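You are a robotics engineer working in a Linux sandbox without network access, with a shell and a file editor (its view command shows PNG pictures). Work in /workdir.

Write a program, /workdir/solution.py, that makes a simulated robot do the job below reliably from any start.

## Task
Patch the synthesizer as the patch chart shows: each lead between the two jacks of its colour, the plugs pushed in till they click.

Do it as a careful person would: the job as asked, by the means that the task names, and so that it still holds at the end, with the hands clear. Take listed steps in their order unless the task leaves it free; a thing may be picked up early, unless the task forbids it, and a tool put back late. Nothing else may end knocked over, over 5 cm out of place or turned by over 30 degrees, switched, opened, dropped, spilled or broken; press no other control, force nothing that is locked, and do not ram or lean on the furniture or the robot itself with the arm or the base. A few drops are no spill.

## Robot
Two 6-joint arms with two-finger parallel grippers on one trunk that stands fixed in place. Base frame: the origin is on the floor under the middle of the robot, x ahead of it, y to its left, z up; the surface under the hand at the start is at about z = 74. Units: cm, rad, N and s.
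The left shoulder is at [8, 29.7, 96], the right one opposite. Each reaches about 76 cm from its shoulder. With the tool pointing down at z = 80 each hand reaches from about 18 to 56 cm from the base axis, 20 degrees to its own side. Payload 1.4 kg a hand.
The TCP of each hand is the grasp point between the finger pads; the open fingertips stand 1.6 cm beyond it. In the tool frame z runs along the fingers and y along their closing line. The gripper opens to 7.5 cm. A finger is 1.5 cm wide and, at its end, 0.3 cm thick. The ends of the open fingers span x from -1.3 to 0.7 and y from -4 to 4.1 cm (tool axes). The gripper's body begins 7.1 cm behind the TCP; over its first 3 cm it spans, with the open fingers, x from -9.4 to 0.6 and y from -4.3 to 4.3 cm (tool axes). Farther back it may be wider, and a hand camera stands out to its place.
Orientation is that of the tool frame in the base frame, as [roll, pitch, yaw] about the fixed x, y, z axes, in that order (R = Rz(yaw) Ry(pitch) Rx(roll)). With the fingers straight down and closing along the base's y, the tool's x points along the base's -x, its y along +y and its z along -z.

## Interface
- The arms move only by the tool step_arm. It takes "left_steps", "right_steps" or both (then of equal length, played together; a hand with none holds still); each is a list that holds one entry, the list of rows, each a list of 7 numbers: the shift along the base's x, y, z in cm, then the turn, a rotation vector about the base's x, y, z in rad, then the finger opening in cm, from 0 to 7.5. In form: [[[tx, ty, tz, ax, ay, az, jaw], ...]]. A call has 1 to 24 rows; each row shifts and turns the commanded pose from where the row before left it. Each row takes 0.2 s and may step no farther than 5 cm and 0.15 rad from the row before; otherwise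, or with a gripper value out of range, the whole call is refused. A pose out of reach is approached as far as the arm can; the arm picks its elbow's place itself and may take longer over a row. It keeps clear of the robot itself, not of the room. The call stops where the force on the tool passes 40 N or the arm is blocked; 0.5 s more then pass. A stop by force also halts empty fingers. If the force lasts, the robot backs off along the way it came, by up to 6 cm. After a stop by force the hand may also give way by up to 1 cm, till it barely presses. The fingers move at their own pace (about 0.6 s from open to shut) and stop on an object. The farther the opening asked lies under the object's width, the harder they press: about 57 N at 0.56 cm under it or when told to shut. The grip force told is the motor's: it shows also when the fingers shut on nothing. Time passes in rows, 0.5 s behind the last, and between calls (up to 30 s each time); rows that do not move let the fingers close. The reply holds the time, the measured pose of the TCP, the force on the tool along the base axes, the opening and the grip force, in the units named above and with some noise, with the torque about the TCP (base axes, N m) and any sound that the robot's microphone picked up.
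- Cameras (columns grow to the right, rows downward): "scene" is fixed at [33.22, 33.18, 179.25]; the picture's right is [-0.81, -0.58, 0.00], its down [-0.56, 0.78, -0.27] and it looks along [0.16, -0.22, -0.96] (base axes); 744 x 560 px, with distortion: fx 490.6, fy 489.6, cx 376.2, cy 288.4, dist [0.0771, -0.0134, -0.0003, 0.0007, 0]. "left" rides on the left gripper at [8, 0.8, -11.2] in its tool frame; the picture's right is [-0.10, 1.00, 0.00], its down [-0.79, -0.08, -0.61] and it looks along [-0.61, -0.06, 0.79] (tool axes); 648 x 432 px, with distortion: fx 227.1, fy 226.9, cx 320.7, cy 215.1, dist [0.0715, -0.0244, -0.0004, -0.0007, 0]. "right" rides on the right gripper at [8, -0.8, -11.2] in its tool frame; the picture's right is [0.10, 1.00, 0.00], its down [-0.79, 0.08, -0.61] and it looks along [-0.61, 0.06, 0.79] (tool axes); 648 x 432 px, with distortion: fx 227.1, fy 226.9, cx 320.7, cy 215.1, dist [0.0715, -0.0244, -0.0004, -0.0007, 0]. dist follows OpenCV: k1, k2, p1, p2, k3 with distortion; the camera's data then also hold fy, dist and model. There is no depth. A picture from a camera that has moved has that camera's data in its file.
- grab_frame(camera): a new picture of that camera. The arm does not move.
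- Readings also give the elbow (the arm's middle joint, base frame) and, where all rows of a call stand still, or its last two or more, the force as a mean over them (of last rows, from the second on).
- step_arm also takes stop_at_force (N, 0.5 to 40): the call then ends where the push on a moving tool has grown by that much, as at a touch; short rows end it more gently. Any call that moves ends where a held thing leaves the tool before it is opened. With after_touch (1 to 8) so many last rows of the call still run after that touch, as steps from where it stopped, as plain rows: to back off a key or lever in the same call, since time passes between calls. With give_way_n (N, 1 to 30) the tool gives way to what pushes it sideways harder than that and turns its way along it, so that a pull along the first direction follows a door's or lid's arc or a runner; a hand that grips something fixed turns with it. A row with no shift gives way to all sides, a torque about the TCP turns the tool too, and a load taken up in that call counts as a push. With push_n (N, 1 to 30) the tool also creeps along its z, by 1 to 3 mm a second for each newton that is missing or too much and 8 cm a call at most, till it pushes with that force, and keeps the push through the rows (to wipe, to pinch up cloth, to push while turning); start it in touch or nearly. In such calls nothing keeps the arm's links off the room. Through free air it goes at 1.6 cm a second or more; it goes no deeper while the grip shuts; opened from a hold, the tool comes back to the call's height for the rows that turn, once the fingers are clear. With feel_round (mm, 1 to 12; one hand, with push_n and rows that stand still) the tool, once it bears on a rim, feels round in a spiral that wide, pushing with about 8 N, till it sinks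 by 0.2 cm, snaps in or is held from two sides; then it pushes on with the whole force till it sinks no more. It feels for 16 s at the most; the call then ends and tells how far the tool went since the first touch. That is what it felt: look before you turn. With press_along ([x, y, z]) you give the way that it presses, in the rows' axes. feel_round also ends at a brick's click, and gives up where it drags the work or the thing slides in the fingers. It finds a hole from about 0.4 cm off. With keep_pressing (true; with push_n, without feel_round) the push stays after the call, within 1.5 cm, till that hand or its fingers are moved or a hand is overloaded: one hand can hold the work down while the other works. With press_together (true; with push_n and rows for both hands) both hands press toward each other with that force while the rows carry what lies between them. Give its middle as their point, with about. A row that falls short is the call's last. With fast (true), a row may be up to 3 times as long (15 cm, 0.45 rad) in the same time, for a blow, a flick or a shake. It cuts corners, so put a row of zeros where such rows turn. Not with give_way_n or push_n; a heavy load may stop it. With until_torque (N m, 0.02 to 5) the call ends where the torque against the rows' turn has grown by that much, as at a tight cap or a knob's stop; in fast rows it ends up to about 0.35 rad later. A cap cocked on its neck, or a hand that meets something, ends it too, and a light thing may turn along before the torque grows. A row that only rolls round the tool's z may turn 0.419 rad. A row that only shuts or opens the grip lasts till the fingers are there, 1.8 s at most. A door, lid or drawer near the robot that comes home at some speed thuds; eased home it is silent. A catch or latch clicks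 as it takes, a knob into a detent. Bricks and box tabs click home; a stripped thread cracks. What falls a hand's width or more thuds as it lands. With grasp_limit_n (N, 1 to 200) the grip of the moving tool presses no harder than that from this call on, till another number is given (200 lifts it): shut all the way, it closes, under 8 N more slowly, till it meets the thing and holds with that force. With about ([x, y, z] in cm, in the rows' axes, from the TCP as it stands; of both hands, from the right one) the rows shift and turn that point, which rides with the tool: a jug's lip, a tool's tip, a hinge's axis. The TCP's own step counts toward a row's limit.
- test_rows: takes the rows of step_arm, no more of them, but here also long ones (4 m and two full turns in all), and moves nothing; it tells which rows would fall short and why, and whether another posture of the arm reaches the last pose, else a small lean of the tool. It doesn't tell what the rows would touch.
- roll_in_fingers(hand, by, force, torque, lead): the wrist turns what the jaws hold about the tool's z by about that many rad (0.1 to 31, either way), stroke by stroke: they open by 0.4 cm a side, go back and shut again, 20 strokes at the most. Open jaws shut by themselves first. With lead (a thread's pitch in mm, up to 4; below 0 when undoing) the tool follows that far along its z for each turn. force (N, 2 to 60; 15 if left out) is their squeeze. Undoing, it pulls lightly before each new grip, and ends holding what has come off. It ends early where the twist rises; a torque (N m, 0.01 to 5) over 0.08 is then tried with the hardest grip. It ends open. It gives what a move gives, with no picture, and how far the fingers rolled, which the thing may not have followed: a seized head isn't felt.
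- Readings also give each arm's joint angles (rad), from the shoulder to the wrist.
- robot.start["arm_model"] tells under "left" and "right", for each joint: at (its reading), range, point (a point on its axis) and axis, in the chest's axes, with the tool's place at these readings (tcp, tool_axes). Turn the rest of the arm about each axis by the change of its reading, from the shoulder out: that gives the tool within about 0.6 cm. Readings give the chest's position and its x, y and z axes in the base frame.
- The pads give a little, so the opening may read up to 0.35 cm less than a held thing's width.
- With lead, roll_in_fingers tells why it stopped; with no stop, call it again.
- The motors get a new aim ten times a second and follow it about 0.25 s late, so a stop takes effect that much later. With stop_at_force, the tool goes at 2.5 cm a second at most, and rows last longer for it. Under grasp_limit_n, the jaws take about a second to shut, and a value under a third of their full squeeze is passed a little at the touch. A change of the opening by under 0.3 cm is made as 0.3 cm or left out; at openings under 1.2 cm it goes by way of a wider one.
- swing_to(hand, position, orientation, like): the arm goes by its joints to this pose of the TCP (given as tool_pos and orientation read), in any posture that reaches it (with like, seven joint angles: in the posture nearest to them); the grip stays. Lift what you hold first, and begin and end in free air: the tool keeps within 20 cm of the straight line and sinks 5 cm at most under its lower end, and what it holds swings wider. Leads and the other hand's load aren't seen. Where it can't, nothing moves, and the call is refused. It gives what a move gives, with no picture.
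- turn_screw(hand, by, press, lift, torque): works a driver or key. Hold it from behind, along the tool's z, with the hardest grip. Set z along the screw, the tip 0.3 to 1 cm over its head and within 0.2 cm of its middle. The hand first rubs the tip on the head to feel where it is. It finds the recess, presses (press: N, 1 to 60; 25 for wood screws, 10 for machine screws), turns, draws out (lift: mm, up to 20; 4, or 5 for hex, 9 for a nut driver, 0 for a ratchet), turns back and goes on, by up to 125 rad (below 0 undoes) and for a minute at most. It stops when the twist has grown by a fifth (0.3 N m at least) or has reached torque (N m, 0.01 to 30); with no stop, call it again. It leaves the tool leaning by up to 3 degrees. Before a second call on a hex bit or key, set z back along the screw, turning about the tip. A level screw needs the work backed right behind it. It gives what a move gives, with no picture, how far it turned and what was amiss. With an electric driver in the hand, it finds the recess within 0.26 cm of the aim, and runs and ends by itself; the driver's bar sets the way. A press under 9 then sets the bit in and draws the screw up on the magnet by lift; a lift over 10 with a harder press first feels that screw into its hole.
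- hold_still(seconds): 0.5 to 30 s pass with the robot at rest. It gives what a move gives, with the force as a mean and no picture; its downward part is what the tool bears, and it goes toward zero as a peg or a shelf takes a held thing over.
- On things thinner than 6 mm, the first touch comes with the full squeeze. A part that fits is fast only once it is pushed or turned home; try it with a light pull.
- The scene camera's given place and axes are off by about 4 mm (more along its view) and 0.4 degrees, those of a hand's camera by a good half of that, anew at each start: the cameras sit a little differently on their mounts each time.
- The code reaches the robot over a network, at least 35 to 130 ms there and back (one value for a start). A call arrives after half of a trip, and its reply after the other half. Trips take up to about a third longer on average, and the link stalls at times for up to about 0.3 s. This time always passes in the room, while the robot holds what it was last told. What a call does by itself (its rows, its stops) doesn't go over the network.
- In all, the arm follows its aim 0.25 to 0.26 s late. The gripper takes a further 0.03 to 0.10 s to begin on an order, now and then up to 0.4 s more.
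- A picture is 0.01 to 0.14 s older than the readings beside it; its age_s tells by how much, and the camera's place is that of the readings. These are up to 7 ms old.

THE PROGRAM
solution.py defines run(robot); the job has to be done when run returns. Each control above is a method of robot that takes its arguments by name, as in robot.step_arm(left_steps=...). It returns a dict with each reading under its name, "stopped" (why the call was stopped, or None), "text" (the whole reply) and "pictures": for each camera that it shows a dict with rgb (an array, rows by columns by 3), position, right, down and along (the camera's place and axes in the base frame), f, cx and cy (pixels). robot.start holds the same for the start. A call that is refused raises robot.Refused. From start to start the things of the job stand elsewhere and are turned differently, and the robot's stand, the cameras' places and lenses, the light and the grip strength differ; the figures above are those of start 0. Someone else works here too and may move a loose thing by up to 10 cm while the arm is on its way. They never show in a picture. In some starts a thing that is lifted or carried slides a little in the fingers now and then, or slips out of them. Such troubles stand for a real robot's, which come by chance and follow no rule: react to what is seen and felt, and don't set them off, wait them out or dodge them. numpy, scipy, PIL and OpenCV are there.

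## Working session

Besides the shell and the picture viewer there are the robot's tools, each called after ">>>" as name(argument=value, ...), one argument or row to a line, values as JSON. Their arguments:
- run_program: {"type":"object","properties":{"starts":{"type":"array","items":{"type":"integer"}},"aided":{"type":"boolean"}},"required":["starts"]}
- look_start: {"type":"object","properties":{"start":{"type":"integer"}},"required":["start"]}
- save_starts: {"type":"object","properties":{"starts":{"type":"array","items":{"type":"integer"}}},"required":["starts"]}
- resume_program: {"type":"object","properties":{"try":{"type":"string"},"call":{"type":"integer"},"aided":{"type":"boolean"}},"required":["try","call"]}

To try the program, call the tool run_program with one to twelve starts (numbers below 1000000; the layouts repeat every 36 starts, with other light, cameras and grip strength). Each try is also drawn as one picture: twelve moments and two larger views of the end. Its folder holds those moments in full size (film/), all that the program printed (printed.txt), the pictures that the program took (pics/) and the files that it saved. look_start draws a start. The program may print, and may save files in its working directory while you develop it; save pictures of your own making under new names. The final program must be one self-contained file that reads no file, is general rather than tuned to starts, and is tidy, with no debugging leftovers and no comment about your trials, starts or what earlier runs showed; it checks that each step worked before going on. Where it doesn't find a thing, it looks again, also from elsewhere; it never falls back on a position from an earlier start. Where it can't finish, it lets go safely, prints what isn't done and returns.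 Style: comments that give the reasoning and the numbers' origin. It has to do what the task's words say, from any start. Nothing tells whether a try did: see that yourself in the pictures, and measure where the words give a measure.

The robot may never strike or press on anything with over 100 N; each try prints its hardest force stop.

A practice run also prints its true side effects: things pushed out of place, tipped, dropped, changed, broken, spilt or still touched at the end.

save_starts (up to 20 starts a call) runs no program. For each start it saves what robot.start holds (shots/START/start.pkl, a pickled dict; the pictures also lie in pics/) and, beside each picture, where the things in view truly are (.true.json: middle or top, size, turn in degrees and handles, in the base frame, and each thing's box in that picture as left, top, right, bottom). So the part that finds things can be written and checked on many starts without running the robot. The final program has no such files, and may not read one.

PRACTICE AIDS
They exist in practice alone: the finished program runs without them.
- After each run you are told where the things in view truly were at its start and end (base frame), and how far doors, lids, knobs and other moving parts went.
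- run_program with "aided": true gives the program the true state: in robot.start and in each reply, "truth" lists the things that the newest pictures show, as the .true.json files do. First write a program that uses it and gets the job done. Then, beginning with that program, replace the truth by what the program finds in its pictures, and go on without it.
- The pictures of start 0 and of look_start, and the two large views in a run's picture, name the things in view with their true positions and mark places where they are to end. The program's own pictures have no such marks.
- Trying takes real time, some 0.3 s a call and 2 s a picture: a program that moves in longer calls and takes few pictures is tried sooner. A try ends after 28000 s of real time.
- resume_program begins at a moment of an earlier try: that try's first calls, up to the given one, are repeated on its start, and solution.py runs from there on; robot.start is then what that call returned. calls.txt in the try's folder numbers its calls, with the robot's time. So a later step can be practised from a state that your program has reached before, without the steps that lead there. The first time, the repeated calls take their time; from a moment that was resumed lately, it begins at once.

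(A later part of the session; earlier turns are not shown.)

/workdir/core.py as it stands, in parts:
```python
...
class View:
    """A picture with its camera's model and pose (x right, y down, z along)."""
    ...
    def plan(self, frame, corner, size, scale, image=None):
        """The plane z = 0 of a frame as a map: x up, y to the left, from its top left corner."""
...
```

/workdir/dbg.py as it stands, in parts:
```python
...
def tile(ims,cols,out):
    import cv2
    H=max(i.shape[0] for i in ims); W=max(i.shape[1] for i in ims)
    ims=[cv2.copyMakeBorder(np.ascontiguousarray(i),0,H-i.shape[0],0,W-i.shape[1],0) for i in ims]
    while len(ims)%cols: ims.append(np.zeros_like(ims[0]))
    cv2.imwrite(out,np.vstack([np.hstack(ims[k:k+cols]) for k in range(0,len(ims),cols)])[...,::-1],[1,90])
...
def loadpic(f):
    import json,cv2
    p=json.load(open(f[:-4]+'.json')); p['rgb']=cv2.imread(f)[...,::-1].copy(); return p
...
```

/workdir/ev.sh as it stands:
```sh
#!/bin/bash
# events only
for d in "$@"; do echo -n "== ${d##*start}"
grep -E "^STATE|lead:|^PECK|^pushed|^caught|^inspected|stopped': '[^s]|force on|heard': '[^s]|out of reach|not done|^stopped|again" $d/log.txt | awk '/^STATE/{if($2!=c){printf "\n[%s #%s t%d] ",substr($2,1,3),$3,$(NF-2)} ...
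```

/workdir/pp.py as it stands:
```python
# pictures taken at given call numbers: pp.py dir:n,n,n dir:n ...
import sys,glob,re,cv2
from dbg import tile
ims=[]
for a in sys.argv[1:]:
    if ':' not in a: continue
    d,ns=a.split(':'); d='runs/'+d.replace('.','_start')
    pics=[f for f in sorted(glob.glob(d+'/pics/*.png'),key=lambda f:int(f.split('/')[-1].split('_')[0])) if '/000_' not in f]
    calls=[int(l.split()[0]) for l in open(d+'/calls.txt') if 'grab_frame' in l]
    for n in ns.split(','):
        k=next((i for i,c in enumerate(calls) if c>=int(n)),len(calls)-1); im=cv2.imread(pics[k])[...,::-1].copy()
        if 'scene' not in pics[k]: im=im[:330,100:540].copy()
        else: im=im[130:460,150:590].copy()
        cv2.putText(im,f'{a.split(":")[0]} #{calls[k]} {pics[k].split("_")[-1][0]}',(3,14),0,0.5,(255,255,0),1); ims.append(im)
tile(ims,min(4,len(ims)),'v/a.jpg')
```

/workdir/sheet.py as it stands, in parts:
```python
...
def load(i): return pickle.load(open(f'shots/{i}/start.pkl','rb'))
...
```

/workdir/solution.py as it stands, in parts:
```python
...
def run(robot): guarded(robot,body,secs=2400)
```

>>> run_program(
  starts=[0,1,2,3,4,5,6,7,8,9,10,11],
)

```text
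start 0: the program ran to its end; ended at 654 s after 421 calls; force stops 0; side effects: patch blue plug b is still touched; picture: runs/029_start0/film.png
truly, at the start (base frame, cm): red patch lead middle [48.6, -35.2, 74.3]; red plug middle [45.8, -26.0, 74.7], turned -27.0 degrees; red plug middle [49.9, -25.7, 74.7], turned -56.0 degrees; yellow patch lead middle [42.4, 32.2, 74.3]; yellow plug middle [38.0, 23.0, 74.7], turned -39.0 degrees; yellow plug middle [42.0, 22.0, 74.7], turned -95.0 degrees; green patch lead middle [67.8, -30.3, 74.3]; green plug middle [63.2, -21.3, 74.7], turned -14.0 degrees; green plug middle [67.3, -20.2, 74.7], turned -57.0 degrees; blue patch lead middle [27.7, 27.2, 74.3]; blue plug middle [26.3, 17.2, 74.7], turned -74.0 degrees; blue plug middle [30.5, 17.5, 74.7], turned -17.0 degrees; pink patch lead middle [39.9, -32.1, 74.3]; pink plug middle [37.7, -22.1, 74.7], turned -26.0 degrees; pink plug middle [41.9, -22.1, 74.7], turned -30.0 degrees; purple patch lead middle [48.9, 34.4, 74.3]
truly, at the end (base frame, cm): red patch lead middle [48.6, -35.2, 74.3]; red plug middle [45.8, -26.0, 74.7], turned -42.0 degrees; red plug middle [50.0, -25.7, 74.7], turned -52.0 degrees; yellow patch lead middle [48.2, 5.4, 82.7]; yellow plug middle [48.7, 11.0, 79.8], turned -1.0 degrees; yellow plug middle [50.8, -2.6, 79.8], turned 146.0 degrees; green patch lead middle [67.8, -30.3, 74.3]; green plug middle [63.2, -21.3, 74.7], turned -14.0 degrees; green plug middle [67.3, -20.2, 74.7], turned -57.0 degrees; blue patch lead middle [40.1, -8.3, 88.3]; blue plug middle [46.3, -6.5, 79.8], turned -6.0 degrees; blue plug middle [39.6, -17.9, 94.0], turned 150.0 degrees; pink patch lead middle [49.5, 1.1, 82.3];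 pink plug middle [52.0, 6.1, 79.8], turned -46.0 degrees; pink plug middle [51.4, 1.7, 79.8], turned -171.0 degrees; purple patch lead middle [47.0, -0.2, 82.8]
gave up time
done 654.0 2422 9

start 1: the program ran to its end; ended at 147 s after 100 calls; force stops 0; side effects: patch green plug b is still touched; patch green plug a is still touched; patch green lead is still touched; picture: runs/029_start1/film.png
truly, at the start (base frame, cm): red patch lead middle [43.4, -50.8, 74.4]; red plug middle [42.9, -41.2, 74.7], turned -57.0 degrees; red plug middle [47.1, -41.1, 74.7], turned -19.0 degrees; yellow patch lead middle [34.8, 15.8, 74.3]; yellow plug middle [32.2, 5.9, 74.7], turned 2.0 degrees; yellow plug middle [36.5, 5.9, 74.7], turned -171.0 degrees; green patch lead middle [55.6, -51.0, 74.3]; green plug middle [52.6, -41.3, 74.7], turned -24.0 degrees; green plug middle [56.8, -40.9, 74.7], turned -67.0 degrees; blue patch lead middle [31.5, 3.6, 74.3]; blue plug middle [25.4, -4.5, 74.7], turned -82.0 degrees; blue plug middle [29.1, -6.3, 74.7], turned -46.0 degrees; pink patch lead middle [36.9, -50.6, 74.3]; pink plug middle [33.3, -41.1, 74.7], turned -17.0 degrees; pink plug middle [37.4, -40.5, 74.7], turned -18.0 degrees; purple patch lead middle [46.5, 16.5, 74.3]
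truly, at the end (base frame, cm): red patch lead middle [43.4, -50.8, 74.4]; red plug middle [42.9, -41.2, 74.7], turned -57.0 degrees; red plug middle [47.1, -41.1, 74.7], turned -19.0 degrees; yellow patch lead middle [34.8, 15.8, 74.3]; yellow plug middle [32.2, 5.9, 74.7], turned 2.0 degrees; yellow plug middle [36.5, 5.9, 74.7], turned -171.0 degrees; green patch lead middle [30.9, -1.5, 103.1]; green plug middle [32.6, 6.8, 104.3], turned -160.0 degrees; green plug middle [31.5, -2.2, 100.8], turned 30.0 degrees; blue patch lead middle [31.5, 3.6, 74.3]; blue plug middle [25.4, -4.5, 74.7], turned -82.0 degrees; blue plug middle [29.1, -6.3, 74.7], turned -46.0 degrees; pink patch lead middle [36.9, -50.6, 74.3]; pink plug middle [33.3, -41.1, 74.7], turned -17.0 degrees; pink plug middle [37.4, -40.5, 74.7], turned -18.0 degrees; purple patch lead middle [46.5, 16.5, 74.3]
gave up troubles
done 146.3 470 0

start 2: the program ran to its end; ended at 622 s after 406 calls; force stops 0; side effects: patch blue plug a is still touched; picture: runs/029_start2/film.png
truly, at the start (base frame, cm): red patch lead middle [47.5, -32.6, 74.3]; red plug middle [45.0, -22.8, 74.7], turned -121.0 degrees; red plug middle [49.2, -22.6, 74.7], turned -22.0 degrees; yellow patch lead middle [38.9, 29.7, 74.3]; yellow plug middle [37.0, 19.7, 74.7], turned -23.0 degrees; yellow plug middle [41.2, 19.8, 74.7], turned -79.0 degrees; green patch lead middle [55.4, -31.0, 74.3]; green plug middle [53.0, -21.1, 74.7], turned -28.0 degrees; green plug middle [57.2, -20.9, 74.7], turned -71.0 degrees; blue patch lead middle [28.4, 32.6, 74.3]; blue plug middle [26.3, 22.7, 74.7], turned -78.0 degrees; blue plug middle [30.5, 22.7, 74.7], turned -21.0 degrees; pink patch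 lead middle [37.2, -32.0, 74.3]; pink plug middle [36.7, -21.9, 74.7], turned -38.0 degrees; pink plug middle [40.9, -22.6, 74.7], turned -33.0 degrees; purple patch lead middle [48.6, 31.5, 74.3]
truly, at the end (base frame, cm): red patch lead middle [47.5, -32.6, 74.3]; red plug middle [45.0, -22.8, 74.7], turned -121.0 degrees; red plug middle [49.2, -22.6, 74.7], turned -22.0 degrees; yellow patch lead middle [41.9, 4.8, 82.9]; yellow plug middle [40.1, 9.7, 79.8], turned -12.0 degrees; green patch lead middle [55.4, -31.0, 74.3]; green plug middle [53.0, -21.1, 74.7], turned -28.0 degrees; green plug middle [57.2, -20.9, 74.7], turned -71.0 degrees; blue patch lead middle [36.5, 7.7, 117.3]; blue plug middle [41.3, 1.6, 124.7], turned -141.0 degrees; blue plug middle [37.3, 6.9, 102.1], turned -64.0 degrees; pink patch lead middle [42.9, 0.8, 82.3]; pink plug middle [44.4, 5.5, 79.8], turned -42.0 degrees; purple patch lead middle [41.6, -0.6, 82.6]; purple plug middle [40.6, 0.9, 79.8], turned -20.0 degrees; orange patch lead middle [57.6, 31.7, 74.3]
gave up time
done 622.0 2426 8

start 3: the program ran to its end; ended at 667 s after 435 calls; force stops 0; side effects: patch white plug b is still touched; patch white lead is still touched; picture: runs/029_start3/film.png
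truly, at the start (base frame, cm): red patch lead middle [50.2, -32.3, 74.4]; red plug middle [47.8, -22.2, 74.7], turned -175.0 degrees; red plug middle [51.6, -22.5, 74.7], turned 177.0 degrees; yellow patch lead middle [40.2, 33.7, 74.3]; yellow plug middle [38.9, 23.6, 74.7], turned -21.0 degrees; yellow plug middle [43.0, 23.9, 74.7], turned -76.0 degrees; green patch lead middle [55.4, -32.4, 74.6]; green plug middle [56.3, -22.5, 74.7], turned 164.0 degrees; green plug middle [60.3, -23.2, 74.7], turned 164.0 degrees; blue patch lead middle [33.4, 27.5, 74.3]; blue plug middle [31.0, 17.6, 74.7], turned -80.0 degrees; blue plug middle [35.2, 17.5, 74.7], turned -23.0 degrees; pink patch lead middle [40.9, -32.3, 74.3]; pink plug middle [38.4, -22.5, 74.7], turned -28.0 degrees; pink plug middle [42.6, -22.3, 74.7], turned -23.0 degrees; purple patch lead middle [50.4, 35.0, 74.3]
truly, at the end (base frame, cm): red patch lead middle [43.9, 11.1, 84.5]; red plug middle [42.1, 4.7, 79.8], turned -7.0 degrees; red plug middle [49.6, 9.8, 79.8], turned 76.0 degrees; yellow patch lead middle [40.2, 33.7, 74.3]; yellow plug middle [38.9, 23.6, 74.7], turned -21.0 degrees; yellow plug middle [43.0, 23.9, 74.7], turned -76.0 degrees; green patch lead middle [39.9, 3.3, 82.1]; green plug middle [42.5, 0.3, 79.8], turned -160.0 degrees; green plug middle [41.6, 9.0, 79.8], turned 22.0 degrees; blue patch lead middle [33.4, 27.5, 74.3]; blue plug middle [31.0, 17.6, 74.7], turned -80.0 degrees; blue plug middle [35.2, 17.5, 74.7], turned -23.0 degrees; pink patch lead middle [41.2, -32.3, 74.3]; pink plug middle [38.4, -22.5, 74.7], turned -13.0 degrees; pink plug middle [42.6, -22.3, 74.7], turned -13.0 degrees; purple patch lead middle [50.4, 35.0, 74.3]
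gave up time
done 667.1 2699 7

start 4: the program ran to its end; ended at 282 s after 192 calls; force stops 0; side effects: patch purple plug a is still touched; patch purple lead is still touched; picture: runs/029_start4/film.png
truly, at the start (base frame, cm): red patch lead middle [48.6, -41.9, 75.1]; red plug middle [48.2, -32.0, 74.7], turned 10.0 degrees; red plug middle [51.9, -33.1, 74.7], turned -24.0 degrees; yellow patch lead middle [41.2, 27.4, 74.3]; yellow plug middle [38.3, 17.6, 74.7], turned -30.0 degrees; yellow plug middle [42.5, 17.2, 74.7], turned -85.0 degrees; green patch lead middle [66.1, -29.5, 74.3]; green plug middle [62.3, -20.0, 74.7], turned -19.0 degrees; green plug middle [66.4, -19.3, 74.7], turned -62.0 degrees; blue patch lead middle [30.0, 24.1, 74.3]; blue plug middle [29.1, 14.0, 74.7], turned -72.0 degrees; blue plug middle [33.3, 14.5, 74.7], turned -15.0 degrees; pink patch lead middle [40.8, -38.2, 74.3]; pink plug middle [37.6, -28.5, 74.7], turned -114.0 degrees; pink plug middle [41.9, -28.2, 74.7], turned -16.0 degrees; purple patch lead middle [50.5, 27.2, 74.3]
truly, at the end (base frame, cm): red patch lead middle [48.6, -41.9, 75.1]; red plug middle [48.2, -32.0, 74.7], turned 10.0 degrees; red plug middle [51.9, -33.1, 74.7], turned -24.0 degrees; yellow patch lead middle [41.2, 27.4, 74.3]; yellow plug middle [38.3, 17.6, 74.7], turned -30.0 degrees; yellow plug middle [42.5, 17.2, 74.7], turned -85.0 degrees; green patch lead middle [66.1, -29.5, 74.3]; green plug middle [62.3, -20.0, 74.7], turned -19.0 degrees; green plug middle [66.4, -19.3, 74.7], turned -62.0 degrees; blue patch lead middle [30.0, 24.1, 74.3]; pink patch lead middle [42.5, -4.1, 83.0]; pink plug middle [45.3, -5.1, 79.8], turned 171.0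 degrees; pink plug middle [46.2, -0.8, 79.8], turned 16.0 degrees; purple patch lead middle [43.8, -16.6, 94.0]; purple plug middle [50.1, -10.6, 99.5], turned 127.0 degrees; purple plug middle [40.6, -12.3, 81.2], turned 52.0 degrees
gave up pop
done 281.9 834 3

start 5: the program ran to its end; ended at 135 s after 60 calls; force stops 0; side effects: none; picture: runs/029_start5/film.png
truly, at the start (base frame, cm): red patch lead middle [54.0, -30.5, 74.3]; red plug middle [51.3, -21.6, 74.7], turned -15.0 degrees; red plug middle [55.5, -21.0, 74.7], turned -13.0 degrees; yellow patch lead middle [40.4, 23.9, 74.3]; yellow plug middle [34.3, 15.7, 74.7], turned -64.0 degrees; yellow plug middle [38.2, 13.9, 74.7], turned -160.0 degrees; green patch lead middle [65.5, -26.3, 74.3]; green plug middle [66.9, -16.3, 74.7], turned -49.0 degrees; green plug middle [70.9, -17.7, 74.7], turned -92.0 degrees; blue patch lead middle [32.6, 40.8, 74.3]; blue plug middle [34.8, 30.9, 74.7], turned -36.0 degrees; blue plug middle [38.6, 32.6, 74.7], turned 2.0 degrees; pink patch lead middle [44.1, -31.0, 74.3]; pink plug middle [42.9, -21.0, 74.7], turned -46.0 degrees; pink plug middle [46.9, -22.0, 74.7], turned -161.0 degrees; purple patch lead middle [47.2, 38.3, 74.3]
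truly, at the end (base frame, cm): red patch lead middle [54.0, -30.5, 74.3]; red plug middle [51.3, -21.6, 74.7], turned -15.0 degrees; red plug middle [55.5, -21.0, 74.7], turned -13.0 degrees; yellow patch lead middle [40.4, 23.9, 74.3]; yellow plug middle [34.3, 15.7, 74.7], turned -64.0 degrees; yellow plug middle [38.2, 13.9, 74.7], turned -160.0 degrees; green patch lead middle [66.2, -26.1, 74.3]; green plug middle [69.8, -16.6, 74.7], turned -68.0 degrees; green plug middle [71.0, -17.7, 74.7], turned -36.0 degrees; blue patch lead middle [32.6, 40.8, 74.3]; blue plug middle [34.8, 30.9, 74.7], turned -36.0 degrees; blue plug middle [38.6, 32.6, 74.7], turned 2.0 degrees; pink patch lead middle [44.1, -31.0, 74.3]; pink plug middle [42.9, -21.0, 74.7], turned -46.0 degrees; pink plug middle [46.9, -22.0, 74.7], turned -161.0 degrees; purple patch lead middle [47.2, 38.3, 74.3]
gave up troubles
done 134.8 181 0

start 6: the program ran to its end; ended at 218 s after 147 calls; force stops 0; side effects: patch purple plug b is still touched; patch purple lead is still touched; patch purple plug b does not stay where it was left; patch purple plug a does not stay where it was left; picture: runs/029_start6/film.png
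truly, at the start (base frame, cm): red patch lead middle [49.0, -34.6, 74.3]; red plug middle [46.6, -25.2, 74.7], turned -16.0 degrees; red plug middle [50.8, -24.8, 74.7], turned -14.0 degrees; yellow patch lead middle [39.7, 35.4, 74.3]; yellow plug middle [38.5, 25.3, 74.7], turned -23.0 degrees; yellow plug middle [42.7, 25.7, 74.7], turned -67.0 degrees; green patch lead middle [56.2, -33.1, 74.3]; green plug middle [55.5, -23.0, 74.7], turned -35.0 degrees; green plug middle [59.7, -23.5, 74.7], turned -79.0 degrees; blue patch lead middle [31.2, 34.5, 74.3]; blue plug middle [29.5, 24.5, 74.7], turned -77.0 degrees; blue plug middle [33.7, 24.6, 74.7], turned -20.0 degrees; pink patch lead middle [39.1, -36.1, 74.3]; pink plug middle [36.5, -26.6, 74.7], turned -22.0 degrees; pink plug middle [40.6, -26.7, 74.7], turned -140.0 degrees; purple patch lead middle [49.2, 32.0, 74.3]
truly, at the end (base frame, cm): red patch lead middle [49.0, -34.6, 74.3]; red plug middle [46.6, -25.2, 74.7], turned -18.0 degrees; red plug middle [50.8, -24.8, 74.7], turned -14.0 degrees; yellow patch lead middle [39.7, 35.4, 74.3]; yellow plug middle [42.7, 25.7, 74.7], turned -67.0 degrees; green patch lead middle [56.2, -33.1, 74.3]; green plug middle [55.5, -23.0, 74.7], turned -35.0 degrees; green plug middle [59.7, -23.5, 74.7], turned -79.0 degrees; blue patch lead middle [31.2, 34.5, 74.3]; blue plug middle [29.5, 24.5, 74.7], turned -77.0 degrees; blue plug middle [33.7, 24.6, 74.7], turned -20.0 degrees; pink patch lead middle [42.7, 1.4, 82.2]; pink plug middle [44.7, 1.1, 79.9], turned 179.0 degrees; pink plug middle [45.9, 5.4, 79.8], turned 9.0 degrees; purple patch lead middle [40.4, -6.3, 96.5]; purple plug middle [38.4, -2.8, 84.3], turned -36.0 degrees
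gave up pop
done 218.2 618 3

start 7: the program ran to its end; ended at 670 s after 430 calls; force stops 0; side effects: patch blue plug b is still touched; picture: runs/029_start7/film.png
truly, at the start (base frame, cm): red patch lead middle [44.2, -35.7, 74.3]; red plug middle [41.5, -27.0, 74.7], turned -13.0 degrees; red plug middle [45.7, -26.3, 74.7], turned -9.0 degrees; yellow patch lead middle [31.7, 29.6, 74.3]; yellow plug middle [32.0, 19.4, 74.7], turned -10.0 degrees; yellow plug middle [36.1, 20.4, 74.7], turned -76.0 degrees; green patch lead middle [58.8, -24.1, 74.3]; green plug middle [57.9, -14.0, 74.7], turned -36.0 degrees; green plug middle [62.1, -14.5, 74.7], turned -79.0 degrees; blue patch lead middle [36.4, 40.7, 74.3]; blue plug middle [34.7, 30.8, 74.7], turned -159.0 degrees; blue plug middle [38.8, 30.9, 74.7], turned -4.0 degrees; pink patch lead middle [33.9, -34.1, 74.3]; pink plug middle [32.7, -24.0, 74.7], turned -35.0 degrees; pink plug middle [36.9, -24.4, 74.7], turned -30.0 degrees; purple patch lead middle [46.9, 28.6, 74.3]
truly, at the end (base frame, cm): red patch lead middle [36.2, 6.4, 82.3]; red plug middle [34.3, 4.8, 79.8], turned 46.0 degrees; yellow patch lead middle [31.7, 29.6, 74.3]; yellow plug middle [32.0, 19.4, 74.7], turned -24.0 degrees; yellow plug middle [36.1, 20.4, 74.7], turned -37.0 degrees; green patch lead middle [32.3, 3.0, 82.5]; green plug middle [34.4, 9.2, 79.8], turned -64.0 degrees; green plug middle [34.2, 0.4, 79.8], turned -91.0 degrees; blue patch lead middle [38.4, -10.4, 89.7]; blue plug middle [36.1, -13.1, 80.0], turned -63.0 degrees; blue plug middle [31.9, -20.4, 94.9], turned -26.0 degrees; pink patch lead middle [33.9, -34.1, 74.3]; pink plug middle [32.7, -24.0, 74.7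], turned -35.0 degrees; pink plug middle [36.9, -24.4, 74.7], turned -30.0 degrees; purple patch lead middle [46.9, 28.6, 74.3]; purple plug middle [41.9, 19.7, 74.7], turned -42.0 degrees
gave up pop
done 670.1 2376 9

start 8: the program ran to its end; ended at 121 s after 81 calls; force stops 0; side effects: patch pink plug b is still touched; patch pink lead is still touched; picture: runs/029_start8/film.png
truly, at the start (base frame, cm): red patch lead middle [47.8, -37.8, 74.3]; red plug middle [47.1, -27.6, 74.7], turned -129.0 degrees; red plug middle [51.2, -28.2, 74.7], turned -33.0 degrees; yellow patch lead middle [38.7, 29.1, 74.3]; yellow plug middle [38.3, 19.0, 74.7], turned -15.0 degrees; yellow plug middle [42.4, 19.7, 74.7], turned -71.0 degrees; green patch lead middle [60.7, -37.4, 74.3]; green plug middle [59.1, -27.3, 74.7], turned -32.0 degrees; green plug middle [63.3, -27.5, 74.7], turned -75.0 degrees; blue patch lead middle [30.0, 29.6, 74.3]; blue plug middle [26.7, 20.0, 74.7], turned -85.0 degrees; blue plug middle [30.9, 19.5, 74.7], turned -28.0 degrees; pink patch lead middle [41.7, -38.4, 74.3]; pink plug middle [37.8, -29.0, 74.7], turned -17.0 degrees; pink plug middle [42.0, -28.2, 74.7], turned -20.0 degrees; purple patch lead middle [48.1, 30.3, 74.3]
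truly, at the end (base frame, cm): red patch lead middle [48.1, -37.8, 74.3]; red plug middle [47.1, -27.6, 74.7], turned -27.0 degrees; red plug middle [51.2, -28.2, 74.7], turned -23.0 degrees; yellow patch lead middle [38.7, 29.1, 74.3]; yellow plug middle [38.3, 19.0, 74.7], turned -15.0 degrees; green patch lead middle [60.7, -37.4, 74.3]; green plug middle [59.1, -27.3, 74.7], turned -32.0 degrees; green plug middle [63.3, -27.5, 74.7], turned -75.0 degrees; blue patch lead middle [30.0, 29.6, 74.3]; blue plug middle [26.7, 20.0, 74.7], turned -85.0 degrees; blue plug middle [30.9, 19.5, 74.7], turned -28.0 degrees; pink patch lead middle [45.1, -3.9, 94.5]; pink plug middle [46.1, -0.8, 81.1], turned 174.0 degrees; pink plug middle [50.8, 2.7, 99.6], turned -176.0 degrees; purple patch lead middle [48.1, 30.3, 74.3]; orange patch lead middle [61.3, 27.9, 74.3]
gave up pop
done 120.9 358 1

start 9: the program ran to its end; ended at 477 s after 312 calls; force stops 0; side effects: none; picture: runs/029_start9/film.png
truly, at the start (base frame, cm): red patch lead middle [43.8, -29.4, 74.3]; red plug middle [41.1, -19.8, 74.7], turned -14.0 degrees; red plug middle [45.3, -19.4, 74.7], turned -12.0 degrees; yellow patch lead middle [33.0, 39.3, 74.7]; yellow plug middle [31.2, 29.6, 74.8], turned 0.0 degrees; yellow plug middle [35.1, 29.7, 74.7], turned 16.0 degrees; green patch lead middle [50.9, -25.8, 74.3]; green plug middle [48.6, -15.8, 74.7], turned -27.0 degrees; green plug middle [52.8, -15.8, 74.7], turned -72.0 degrees; blue patch lead middle [22.1, 31.8, 74.3]; blue plug middle [22.7, 21.7, 74.7], turned -63.0 degrees; blue plug middle [26.7, 22.8, 74.7], turned -7.0 degrees; pink patch lead middle [36.2, -27.4, 74.3]; pink plug middle [32.3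, -18.0, 74.7], turned -25.0 degrees; pink plug middle [36.4, -17.2, 74.7], turned -15.0 degrees; purple patch lead middle [44.3, 36.5, 74.3]
truly, at the end (base frame, cm): red patch lead middle [19.7, 20.3, 76.1]; red plug middle [24.8, 22.8, 76.4], turned 115.0 degrees; red plug middle [31.7, 17.6, 79.9], turned -89.0 degrees; yellow patch lead middle [33.0, 39.3, 74.7]; yellow plug middle [31.2, 29.6, 74.8], turned 0.0 degrees; yellow plug middle [35.1, 29.7, 74.7], turned 16.0 degrees; green patch lead middle [24.8, 6.9, 82.6]; green plug middle [27.3, 6.1, 79.8], turned -131.0 degrees; green plug middle [22.7, 13.6, 79.8], turned 74.0 degrees; blue patch lead middle [21.5, 31.5, 74.3]; blue plug middle [22.1, 21.5, 74.7], turned 10.0 degrees; pink patch lead middle [36.2, -27.4, 74.3]; pink plug middle [32.3, -18.0, 74.7], turned -25.0 degrees; pink plug middle [36.4, -17.2, 74.7], turned -15.0 degrees; purple patch lead middle [44.0, 37.1, 74.3]; purple plug middle [37.6, 28.4, 74.7], turned -136.0 degrees
gave up pop
done 477.2 1597 5

start 10: the program ran to its end; ended at 295 s after 219 calls; force stops 3, the hardest at 49 N; side effects: synthesizer tune was changed; patch pink plug b is still touched; patch pink lead is still touched; picture: runs/029_start10/film.png
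truly, at the start (base frame, cm): red patch lead middle [43.4, -45.1, 74.3]; red plug middle [40.7, -35.6, 74.7], turned -36.0 degrees; red plug middle [44.9, -35.6, 74.7], turned -85.0 degrees; yellow patch lead middle [34.2, 23.5, 74.3]; yellow plug middle [31.7, 13.6, 74.7], turned -27.0 degrees; yellow plug middle [35.9, 13.4, 74.7], turned -83.0 degrees; green patch lead middle [52.3, -47.4, 74.3]; green plug middle [50.2, -37.4, 74.7], turned -30.0 degrees; green plug middle [54.4, -37.4, 74.7], turned -72.0 degrees; blue patch lead middle [25.9, 21.2, 74.3]; blue plug middle [24.0, 11.2, 74.7], turned -77.0 degrees; blue plug middle [28.2, 11.3, 74.7], turned -20.0 degrees; pink patch lead middle [24.4, -32.4, 74.3]; pink plug middle [24.6, -22.2, 74.7], turned -61.0 degrees; pink plug middle [28.7, -23.2, 74.7], turned -47.0 degrees; purple patch lead middle [42.3, 19.6, 74.3]
truly, at the end (base frame, cm): red patch lead middle [43.4, -45.1, 74.3]; red plug middle [40.7, -35.6, 74.7], turned -36.0 degrees; yellow patch lead middle [34.2, 23.5, 74.3]; yellow plug middle [31.7, 13.6, 74.7], turned -27.0 degrees; yellow plug middle [35.9, 13.4, 74.7], turned -83.0 degrees; green patch lead middle [52.3, -47.4, 74.3]; green plug middle [50.2, -37.4, 74.7], turned -30.0 degrees; green plug middle [54.4, -37.4, 74.7], turned -72.0 degrees; blue patch lead middle [25.9, 21.2, 74.3]; blue plug middle [24.0, 11.2, 74.7], turned -77.0 degrees; blue plug middle [28.2, 11.3, 74.7], turned -20.0 degrees; pink patch lead middle [45.8, -9.3, 85.6]; pink plug middle [46.9, -4.5, 79.8], turned -50.0 degrees; pink plug middle [47.4, -7.8, 83.0], turned -59.0 degrees; purple patch lead middle [42.3, 19.6, 74.3]; purple plug middle [41.8, 9.4, 74.7], turned -16.0 degrees
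gave up troubles
done 294.8 1153 1

start 11: the program ran to its end; ended at 685 s after 459 calls; force stops 0; side effects: patch blue plug b is still touched; picture: runs/029_start11/film.png
truly, at the start (base frame, cm): red patch lead middle [46.4, -26.3, 74.3]; red plug middle [45.1, -16.2, 74.7], turned -128.0 degrees; red plug middle [49.3, -16.6, 74.7], turned -28.0 degrees; yellow patch lead middle [40.3, 36.5, 74.3]; yellow plug middle [38.1, 26.4, 74.7], turned -88.0 degrees; yellow plug middle [42.4, 26.7, 74.7], turned -20.0 degrees; green patch lead middle [54.7, -26.3, 74.3]; green plug middle [53.6, -16.2, 74.7], turned -35.0 degrees; green plug middle [57.8, -16.6, 74.7], turned -78.0 degrees; blue patch lead middle [32.3, 29.1, 74.3]; blue plug middle [28.5, 19.7, 74.7], turned -89.0 degrees; blue plug middle [32.6, 19.0, 74.7], turned -32.0 degrees; pink patch lead middle [35.4, -15.6, 74.3]; pink plug middle [28.6, -8.0, 74.7], turned 2.0 degrees; pink plug middle [32.2, -5.9, 74.7], turned 6.0 degrees; purple patch lead middle [47.4, 40.1, 74.3]
truly, at the end (base frame, cm): red patch lead middle [41.5, 17.1, 82.3]; red plug middle [40.3, 12.2, 79.8], turned 179.0 degrees; yellow patch lead middle [40.3, 36.5, 74.3]; green patch lead middle [38.2, 10.6, 82.2]; green plug middle [40.4, 7.8, 79.8], turned -157.0 degrees; green plug middle [40.2, 16.6, 79.8], turned 33.0 degrees; blue patch lead middle [41.5, -2.2, 91.7]; blue plug middle [44.7, -0.9, 79.8], turned -132.0 degrees; blue plug middle [38.4, -13.3, 94.6], turned -27.0 degrees; pink patch lead middle [35.4, -15.6, 74.3]; pink plug middle [28.6, -8.0, 74.7], turned -14.0 degrees; pink plug middle [32.2, -5.9, 74.7], turned 0.0 degrees; purple patch lead middle [47.4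, 40.1, 74.3]; orange patch lead middle [41.2, 0.8, 82.6]; orange plug middle [44.5, 3.5, 79.8], turned -29.0 degrees; orange plug middle [40.8, -5.4, 79.8], turned 137.0 degrees
gave up time
done 684.4 2538 9
```

```bash
cd /workdir && ./ev.sh runs/029_start* | cut -c1-600; python3 - <<'E'
import cv2,glob
from dbg import tile
ims=[]
for k in (0,2,3,7,11,9):
    f=sorted(glob.glob(f'runs/029_start{k}/pics/*scene.png'),key=lambda f:int(f.split('/')[-1].split('_')[0]))
    import pickle,core,json,numpy as np
    from dbg import loadpic
    p,hs,sp=pickle.load(open(f'cal{k}.pkl','rb'))
    v=core.View(loadpic(f[-2 if k!=9 else -1]),sp)
    ims.append(v.plan(p,(16,20),(28,40),14))
tile(ims,3,'v/a.jpg')
E
```

```text
== 0
[pin #0 t0] S S 
[pur #80 t122] S S 
[yel #164 t251] pp<#212 pushed again snap> S 
[whi #262 t395] p<#311 pushed again snap> S 
[blu #352 t533] S 
== 1
[gre #0 t0] ppp<#46 pushed again > <#46 pushed again > <#46 green lead: the plug does not click into SEQ TICK> <#89 inspected 1.13 [ 5.21 0.05 -0.84] [1.37 0.11 4.5 ] [ 0.95 0. -0.3 ] [ > <#89 green lead: the right hand cannot reach [38. -7. 92.]> <#95 green lead: the left hand cannot reach [ 33. -6. 110.]> 
== 10
[pin #0 t0] S pppppppp<#69 pink lead: the plug does not click into LFO SINE> <#137 inspected 0.78 [ 2.2 -0.02 4.04] [ 2.63 -0. 4.48] [ 0.74 -0.02 0.67] [> p<#159 stopped': 'stopped in row 7 (right hand): the force on the tool passed> <#137 pushed again > <#166 stopped': 'stopped in row 4 (right hand): the force on the tool passed> <#137 pushed again > <#137 pink lead: the plug does not click into LFO SINE> <#169 inspected 0.73 [0.59 0.08 4.67] [ 4.83 -0.03 2.04] [ 0.08 -0.01 1. ] [> ppp<#169 pushed again > <#169 pushed again > <#169 pink lead: the plug does not click into LFO SINE> <#216 stopp
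== 11
[gre #0 t0] pS pS 
[ora #102 t144] S S 
[red #185 t280] <#213 red lead: the plug hangs out of reach> S S 
[whi #292 t444] S pp<#363 pushed again snap> 
[blu #391 t586] S 
== 2
[pin #0 t0] S ppp<#69 pushed again > <#69 pushed again > <#69 pink lead: the plug does not click into LFO SINE> <#111 inspected 1.13 [1.12 0.02 5.93] [2.03 0.07 5.63] [0.39 0. 0.92] [ 0.45> S 
[pur #127 t186] S S 
[yel #210 t315] S S 
[whi #293 t444] S S 
[blu #376 t573] 
== 3
[gre #0 t0] S S 
[ora #81 t125] S p<#158 pushed again snap> 
[red #177 t267] pS S 
[whi #289 t451] p<#346 pushed again snap> ppppp<#376 pushed again > <#376 pushed again > <#376 white lead: the plug does not click into FILTER OUT> 
== 4
[pin #0 t0] S pS 
[pur #88 t127] p<#154 pushed again snap> <#176 heard': 'pop'}> 
== 5
[gre #0 t0] <#0 green lead: the fingers missed the barrel> <#13 green lead: the fingers missed the barrel> <#35 green lead: the plug is not where it was seen> 
== 6
[pin #0 t0] S S 
[pur #82 t123] S <#144 heard': 'pop'}> 
== 7
[gre #0 t0] <#4 out of reach, approached as f': 'row 1 (row 1: joint 4 at its end (1 i> <#0 green lead: a move fell short (out of reach)> <#8 out of reach, approached as f': 'row 3 (row 3: joint 4 at its end (1 i> S S 
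[ora #91 t139] S S 
[red #178 t277] S p<#252 pushed again snap> 
[whi #270 t430] p<#320 pushed again snap> S 
[blu #364 t574] S <#427 heard': 'pop'}> 
== 8
[pin #0 t0] pS <#69 heard': 'pop'}> 
== 9
[gre #0 t0] S pppp<#69 pushed again snap> 
[ora #112 t157] pS S 
[red #206 t297] S <#286 red lead: a move fell short (stopped in row 10 (right hand): the held > <#293 heard': 'pop'}> <#290 red lead: the fingers missed the barrel> 
```

View /workdir/v/a.jpg

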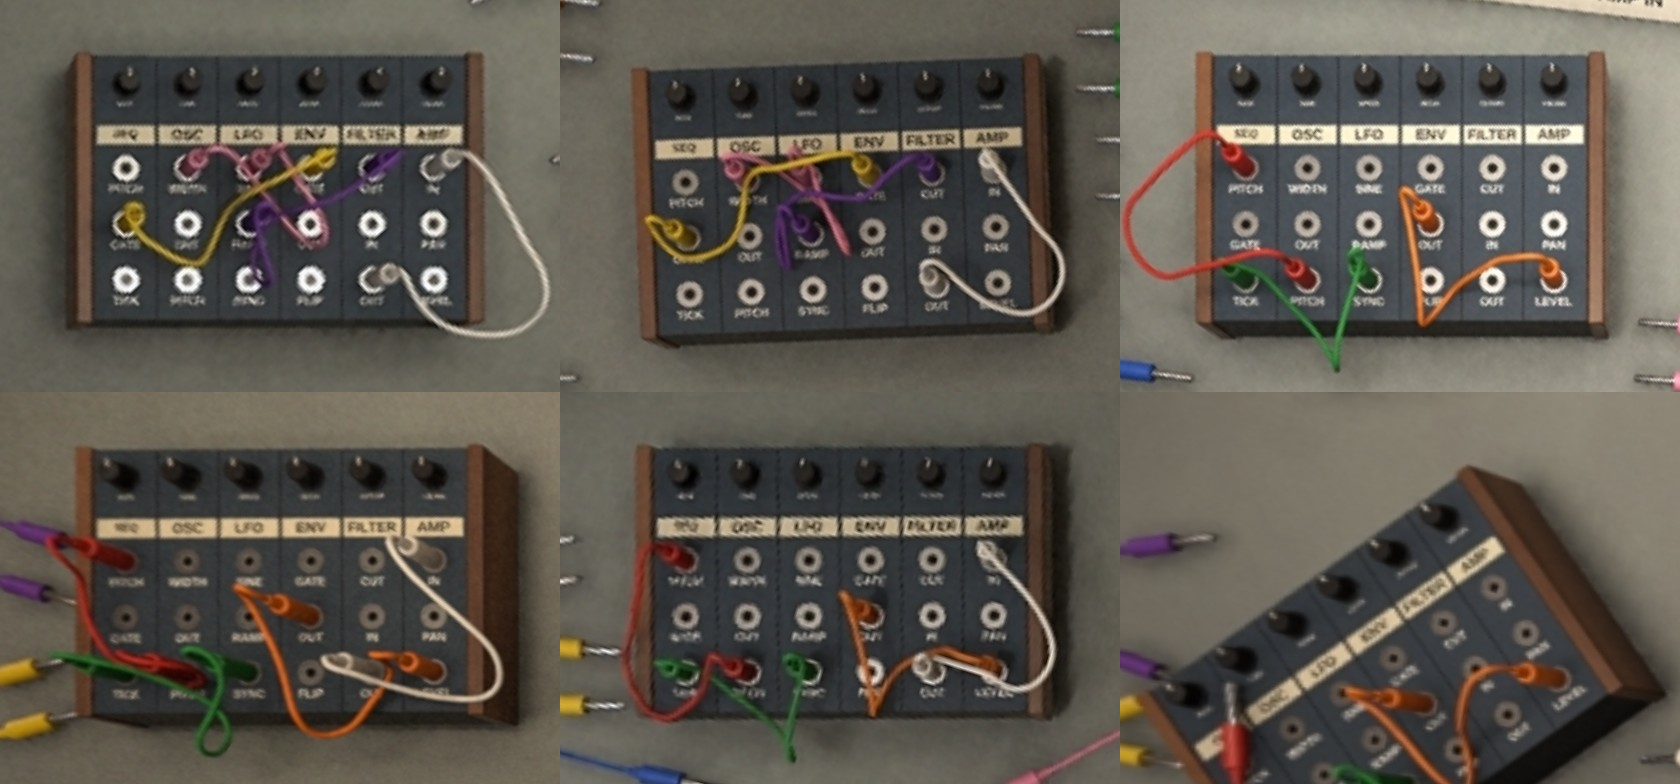

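```bash
cd /workdir && cat > seg.sh <<'E'
#!/bin/bash
# seg.sh run.start from to
awk -v a=$2 -v b=$3 '/^  #/{n=substr($1,2)+0} n>=a&&n<=b' runs/${1/./_start}/log.txt | sed -E "s/ F\[[^]]*\]//g; s/, 'press_along': \[0, 0, -1\]//; s/  +/ /g; s/grab_frame \{'camera': '(.)[a-z]*'\}/pic \1/" | cut -c1-${4:-170}
E
chmod +x seg.sh; ./seg.sh 029.8 64 81; echo; ./seg.sh 029.6 140 147; echo;  ./seg.sh 029.4 170 184; echo; ./seg.sh 029.7 422 430; echo; ./seg.sh 029.9 268 294
```

```text
 #64 98.7 r:[49.44, 0.63, 82.2] w1.27 {'push_n': 20} 
push 20 2.74
 #65 100.7 r:[49.39, 0.62, 81.06] w1.27 {'push_n': 27} {'heard': 'snap'}
push 27 3.88
PECK snap (0, 0) [-0.15 0.08 -3.32]
 #66 102.2 r:[49.46, 0.67, 81.41] w1.27 {'push_n': 1} 
 #67 103.8 r:[49.48, 0.65, 81.49] w2.77 
 #68 106.3 r:[47.72, -0.91, 96.09] w2.77 
STATE pink 68 [('left', 'pin'), ('right', None)] t 106.3 real 307
 #69 109.0 r:[40.27, -2.27, 103.8] w3.38 {'heard': 'pop'}
 #70 112.2 l:[51.67, 4.82, 98.7] w0.51 
 #71 pic r
in holder 1.13 1 [-3.84 0.25 1.96] [-4.03 0. 1.66] [ 0.94 0.02 -0.34] [ 0.92 0. -0.38]
 #72 114.3 r:[48.54, -2.15, 102.03] w3.38 
 #73 pic r
in holder 1.14 1 [-3.99 0.07 1.89] [-4.03 0. 1.66] [ 0.93 0.03 -0.35] [ 0.92 0. -0.38]
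 #74 116.1 r:[50.52, 1.22, 99.08] w3.38 
 #75 117.0 r:[50.75, 1.19, 99.35] w3.38 
 #76 118.2 r:[50.8, 1.24, 99.38] w1.27 
taken 1.27 [1.67 0.05 4.92] [0.42 0. 0.91] [1.73 0. 4.89]
 #77 119.5 l:[51.64, 4.76, 98.77] w3.0 
 #78 120.9 l:[47.51, 11.63, 98.79] w3.0 
STATE pink 78 [('left', None), ('right', 'barrel')] t 120.9 real 353
gave up pop
 #79 pic s
 #80 pic l
 #81 pic r
done 120.9 358 1

 #140 211.4 l:[48.01, -6.06, 82.56] w1.29 {'push_n': 10} 
push 10 2.15
 #141 213.3 l:[47.94, -6.03, 80.92] w1.29 {'push_n': 20} {'heard': 'snap'}
push 20 3.79
PECK snap (0, 0) [-0.28 0.1 -3.32]
 #142 214.7 l:[48.0, -6.07, 81.17] w1.29 {'push_n': 1} 
 #143 215.9 l:[48.02, -6.06, 81.03] w2.77 
 #144 218.2 l:[46.27, -4.4, 96.34] w2.77 {'heard': 'pop'}
STATE purple 144 [('left', None), ('right', 'pin')] t 218.2 real 612
gave up pop
 #145 pic s
 #146 pic l
 #147 pic r
done 218.2 618 3

 #170 255.4 r:[49.03, -12.22, 82.47] w2.26 
 #171 256.6 r:[49.05, -12.32, 82.52] w1.26 
 #172 259.6 r:[48.93, -12.3, 81.09] w1.26 {'push_n': 27} {'heard': 'snap'}
pushed again snap
 #173 260.9 r:[49.03, -12.26, 81.41] w1.26 {'push_n': 1} 
 #174 262.1 r:[49.02, -12.28, 81.31] w2.77 
 #175 264.3 r:[49.34, -12.56, 96.2] w2.77 
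STATE purple 175 [('left', 'pin'), ('right', None)] t 264.3 real 776
 #176 266.9 r:[39.78, -12.99, 103.32] w3.37 {'heard': 'pop'}
 #177 270.1 l:[51.96, -9.07, 98.51] w0.52 
 #178 pic r
in holder 1.18 1 [-4. 0.03 0.8 ] [-3.84 0. 2.06] [ 1. -0. -0.09] [ 0.87 0. -0.5 ]
 #179 271.0 r:[39.78, -12.99, 103.3] w3.37 
 #180 272.8 l:[51.33, -8.71, 98.72] w0.52 
 #181 pic r
in holder 1.29 1 [-3.75 0.11 1.19] [-4. 0. 0.8] [ 1. 0. -0.07] [ 1. -0. -0.09]
 #182 274.7 r:[47.67, -14.61, 101.68] w3.37 
 #183 pic r
in holder 1.22 1 [-4.18 -0.26 0.84] [-4. 0. 0.8] [ 1. 0.02 -0.06] [ 1. -0. -0.09]
 #184 276.5 r:[49.82, -11.73, 98.77] w3.37 

 #422 660.5 l:[37.94, -8.14, 85.19] w1.27 
 #423 662.7 l:[37.96, -8.19, 82.97] w1.27 {'push_n': 10} 
push 10 2.21
 #424 664.7 l:[37.94, -8.14, 81.43] w1.27 {'push_n': 20} {'heard': 'snap'}
push 20 3.75
PECK snap (0, 0) [-0.08 0.04 -3.33]
 #425 666.1 l:[37.95, -8.19, 81.66] w1.27 {'push_n': 1} 
 #426 667.7 l:[37.98, -8.2, 81.71] w2.77 
 #427 670.1 l:[37.89, -8.04, 97.34] w2.77 {'heard': 'pop'}
STATE blue 427 [('left', None), ('right', 'pin')] t 670.1 real 2368
gave up pop
 #428 pic s
 #429 pic l
 #430 pic r
done 670.1 2376 9

 #268 399.4 l:[48.91, 8.45, 143.19] w1.25 r:[45.88, -1.07, 117.82] w5.02 {'seconds': 6.453425782108315} 
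 #269 pic r
 #270 401.0 r:[40.62, 4.02, 114.88] w5.02 
 #271 pic r
locate 1.03 [ 46.2 7.6 113.98] [ 0.23 -0.29 -0.93]
moved [-0.24 -0.25 -0.58] lean 114.5287364597824
 #272 403.0 r:[44.98, 8.26, 115.18] w5.02 
 #273 404.4 r:[45.1, 8.32, 114.95] w0.49 
caught 0.49
STATE red 273 [('left', 'barrel'), ('right', 'pin')] t 404.4 real 1328
 #274 407.6 l:[40.25, 17.63, 123.86] w1.25 r:[37.84, 1.02, 112.58] w0.49 
 #275 409.6 l:[41.51, 17.15, 100.69] w1.25 r:[37.84, 1.05, 101.43] w0.49 
 #276 411.2 l:[43.71, 16.37, 92.43] w1.25 r:[37.92, 1.06, 94.64] w0.49 
 #277 412.2 l:[43.57, 16.44, 88.42] w1.25 
 #278 pic l
drift 11 [-0.11 -0.07 0.09]
slide 1.1 [-0.15 -0.03 -0.1 ]
 #279 413.6 l:[43.56, 17.07, 86.07] w1.25 
 #280 pic l
drift 12 [-0.06 -0.17 -0.03]
 #281 414.7 l:[43.63, 17.16, 84.74] w1.25 
 #282 416.7 l:[43.67, 17.02, 82.43] w1.25 {'push_n': 10} 
push 10 2.31
 #283 418.7 l:[43.62, 17.02, 80.86] w1.25 {'push_n': 20} {'heard': 'snap'}
push 20 3.87
PECK snap (0, 0) [ 0. -0.14 -3.28]
 #284 420.1 l:[43.72, 17.03, 81.08] w1.25 {'push_n': 1} 
 #285 421.2 l:[43.64, 17.1, 80.99] w2.75 
 #286 423.4 l:[43.91, 17.31, 96.37] w2.77 
STATE red 286 [('left', None), ('right', 'pin')] t 423.4 real 1441
 #287 426.3 l:[33.17, 18.38, 100.51] w3.36 {'stopped': 'stopped in row 10 (right hand): the held thing left the tool; the commanded pose is now the measured one', 'stoppe
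red lead: a move fell short (stopped in row 10 (right hand): the held thing left the tool; the commanded pose is now the measured one)
 #288 427.9 l:[33.22, 18.32, 100.58] w3.36 r:[38.07, 1.46, 94.98] w0.0 {'seconds': 1.0} 
 #289 428.9 l:[33.22, 18.32, 100.59] w3.36 
 #290 430.1 r:[38.06, 1.46, 94.99] w3.0 
STATE red 290 [('left', None), ('right', None)] t 430.1 real 1478
 #291 433.5 r:[38.39, -37.38, 109.97] w3.0 
 #292 436.9 r:[12.83, -50.1, 100.58] w3.0 
 #293 439.7 l:[43.71, 16.57, 102.16] w2.96 {'heard': 'pop'}
 #294 441.1 l:[43.97, 16.23, 88.38] w2.96 
```

```bash
cd /workdir && python3 pp.py 029.6:139,145,146,147 029.7:421,428,429,430 029.8:61,71,73,81
```

```text
(no output)
```

View /workdir/v/a.jpg

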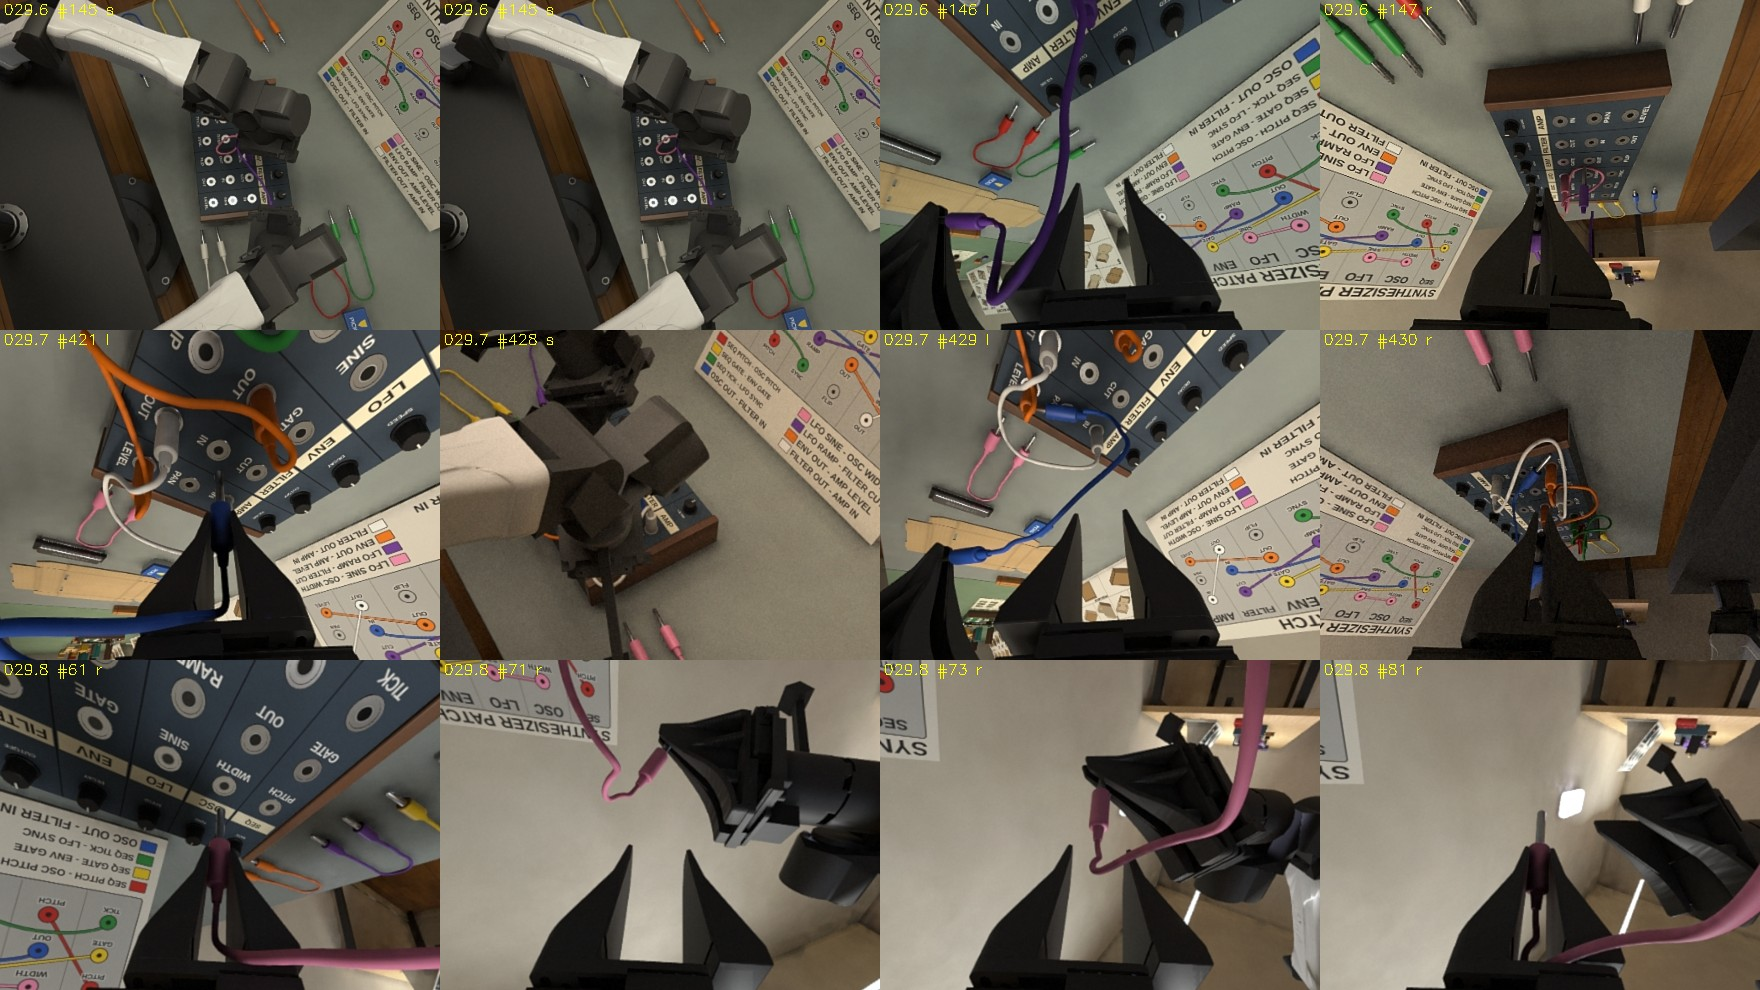

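```bash
cd /workdir && cat >> dbg.py <<'E'
def picat(spec,n):
    import glob
    d='/workdir/runs/'+spec.replace('.','_start')
    pics=[f for f in sorted(glob.glob(d+'/pics/*.png'),key=lambda f:int(f.split('/')[-1].split('_')[0])) if '/000_' not in f]
    calls=[int(l.split()[0]) for l in open(d+'/calls.txt') if 'grab_frame' in l]
    k=next((i for i,c in enumerate(calls) if c>=int(n)),len(calls)-1)
    return pics[k] if len(pics)==len(calls) else (pics[k],len(pics),len(calls))
E
ls runs/029_start6/pics | wc -l; grep -c grab_frame runs/029_start6/calls.txt;  ls runs/029_start6/pics | tail -8; ls runs/029_start0/pics | wc -l; grep -c grab_frame runs/029_start0/calls.txt
python3 - <<'E'
import cv2,numpy as np
from dbg import *
def crop(spec,n,box,k,g=0.55):
    f=picat(spec,n); im=cv2.imread(f if isinstance(f,str) else f[0])[...,::-1]
    im=im[box[1]:box[3],box[0]:box[2]]; im=np.uint8(255*(im/255.)**g)
    return cv2.resize(im,None,fx=k,fy=k,interpolation=cv2.INTER_CUBIC)
tile([crop('029.6',146,(90,170,390,380),3),crop('029.8',71,(270,0,570,210),3),crop('029.8',81,(300,60,600,270),3),crop('029.7',429,(50,150,350,360),3)],2,'v/a.jpg')
E
```

```text
92
43
164_left.json
164_left.png
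172_scene.json
172_scene.png
173_left.json
173_left.png
174_right.json
174_right.png
242
118
```

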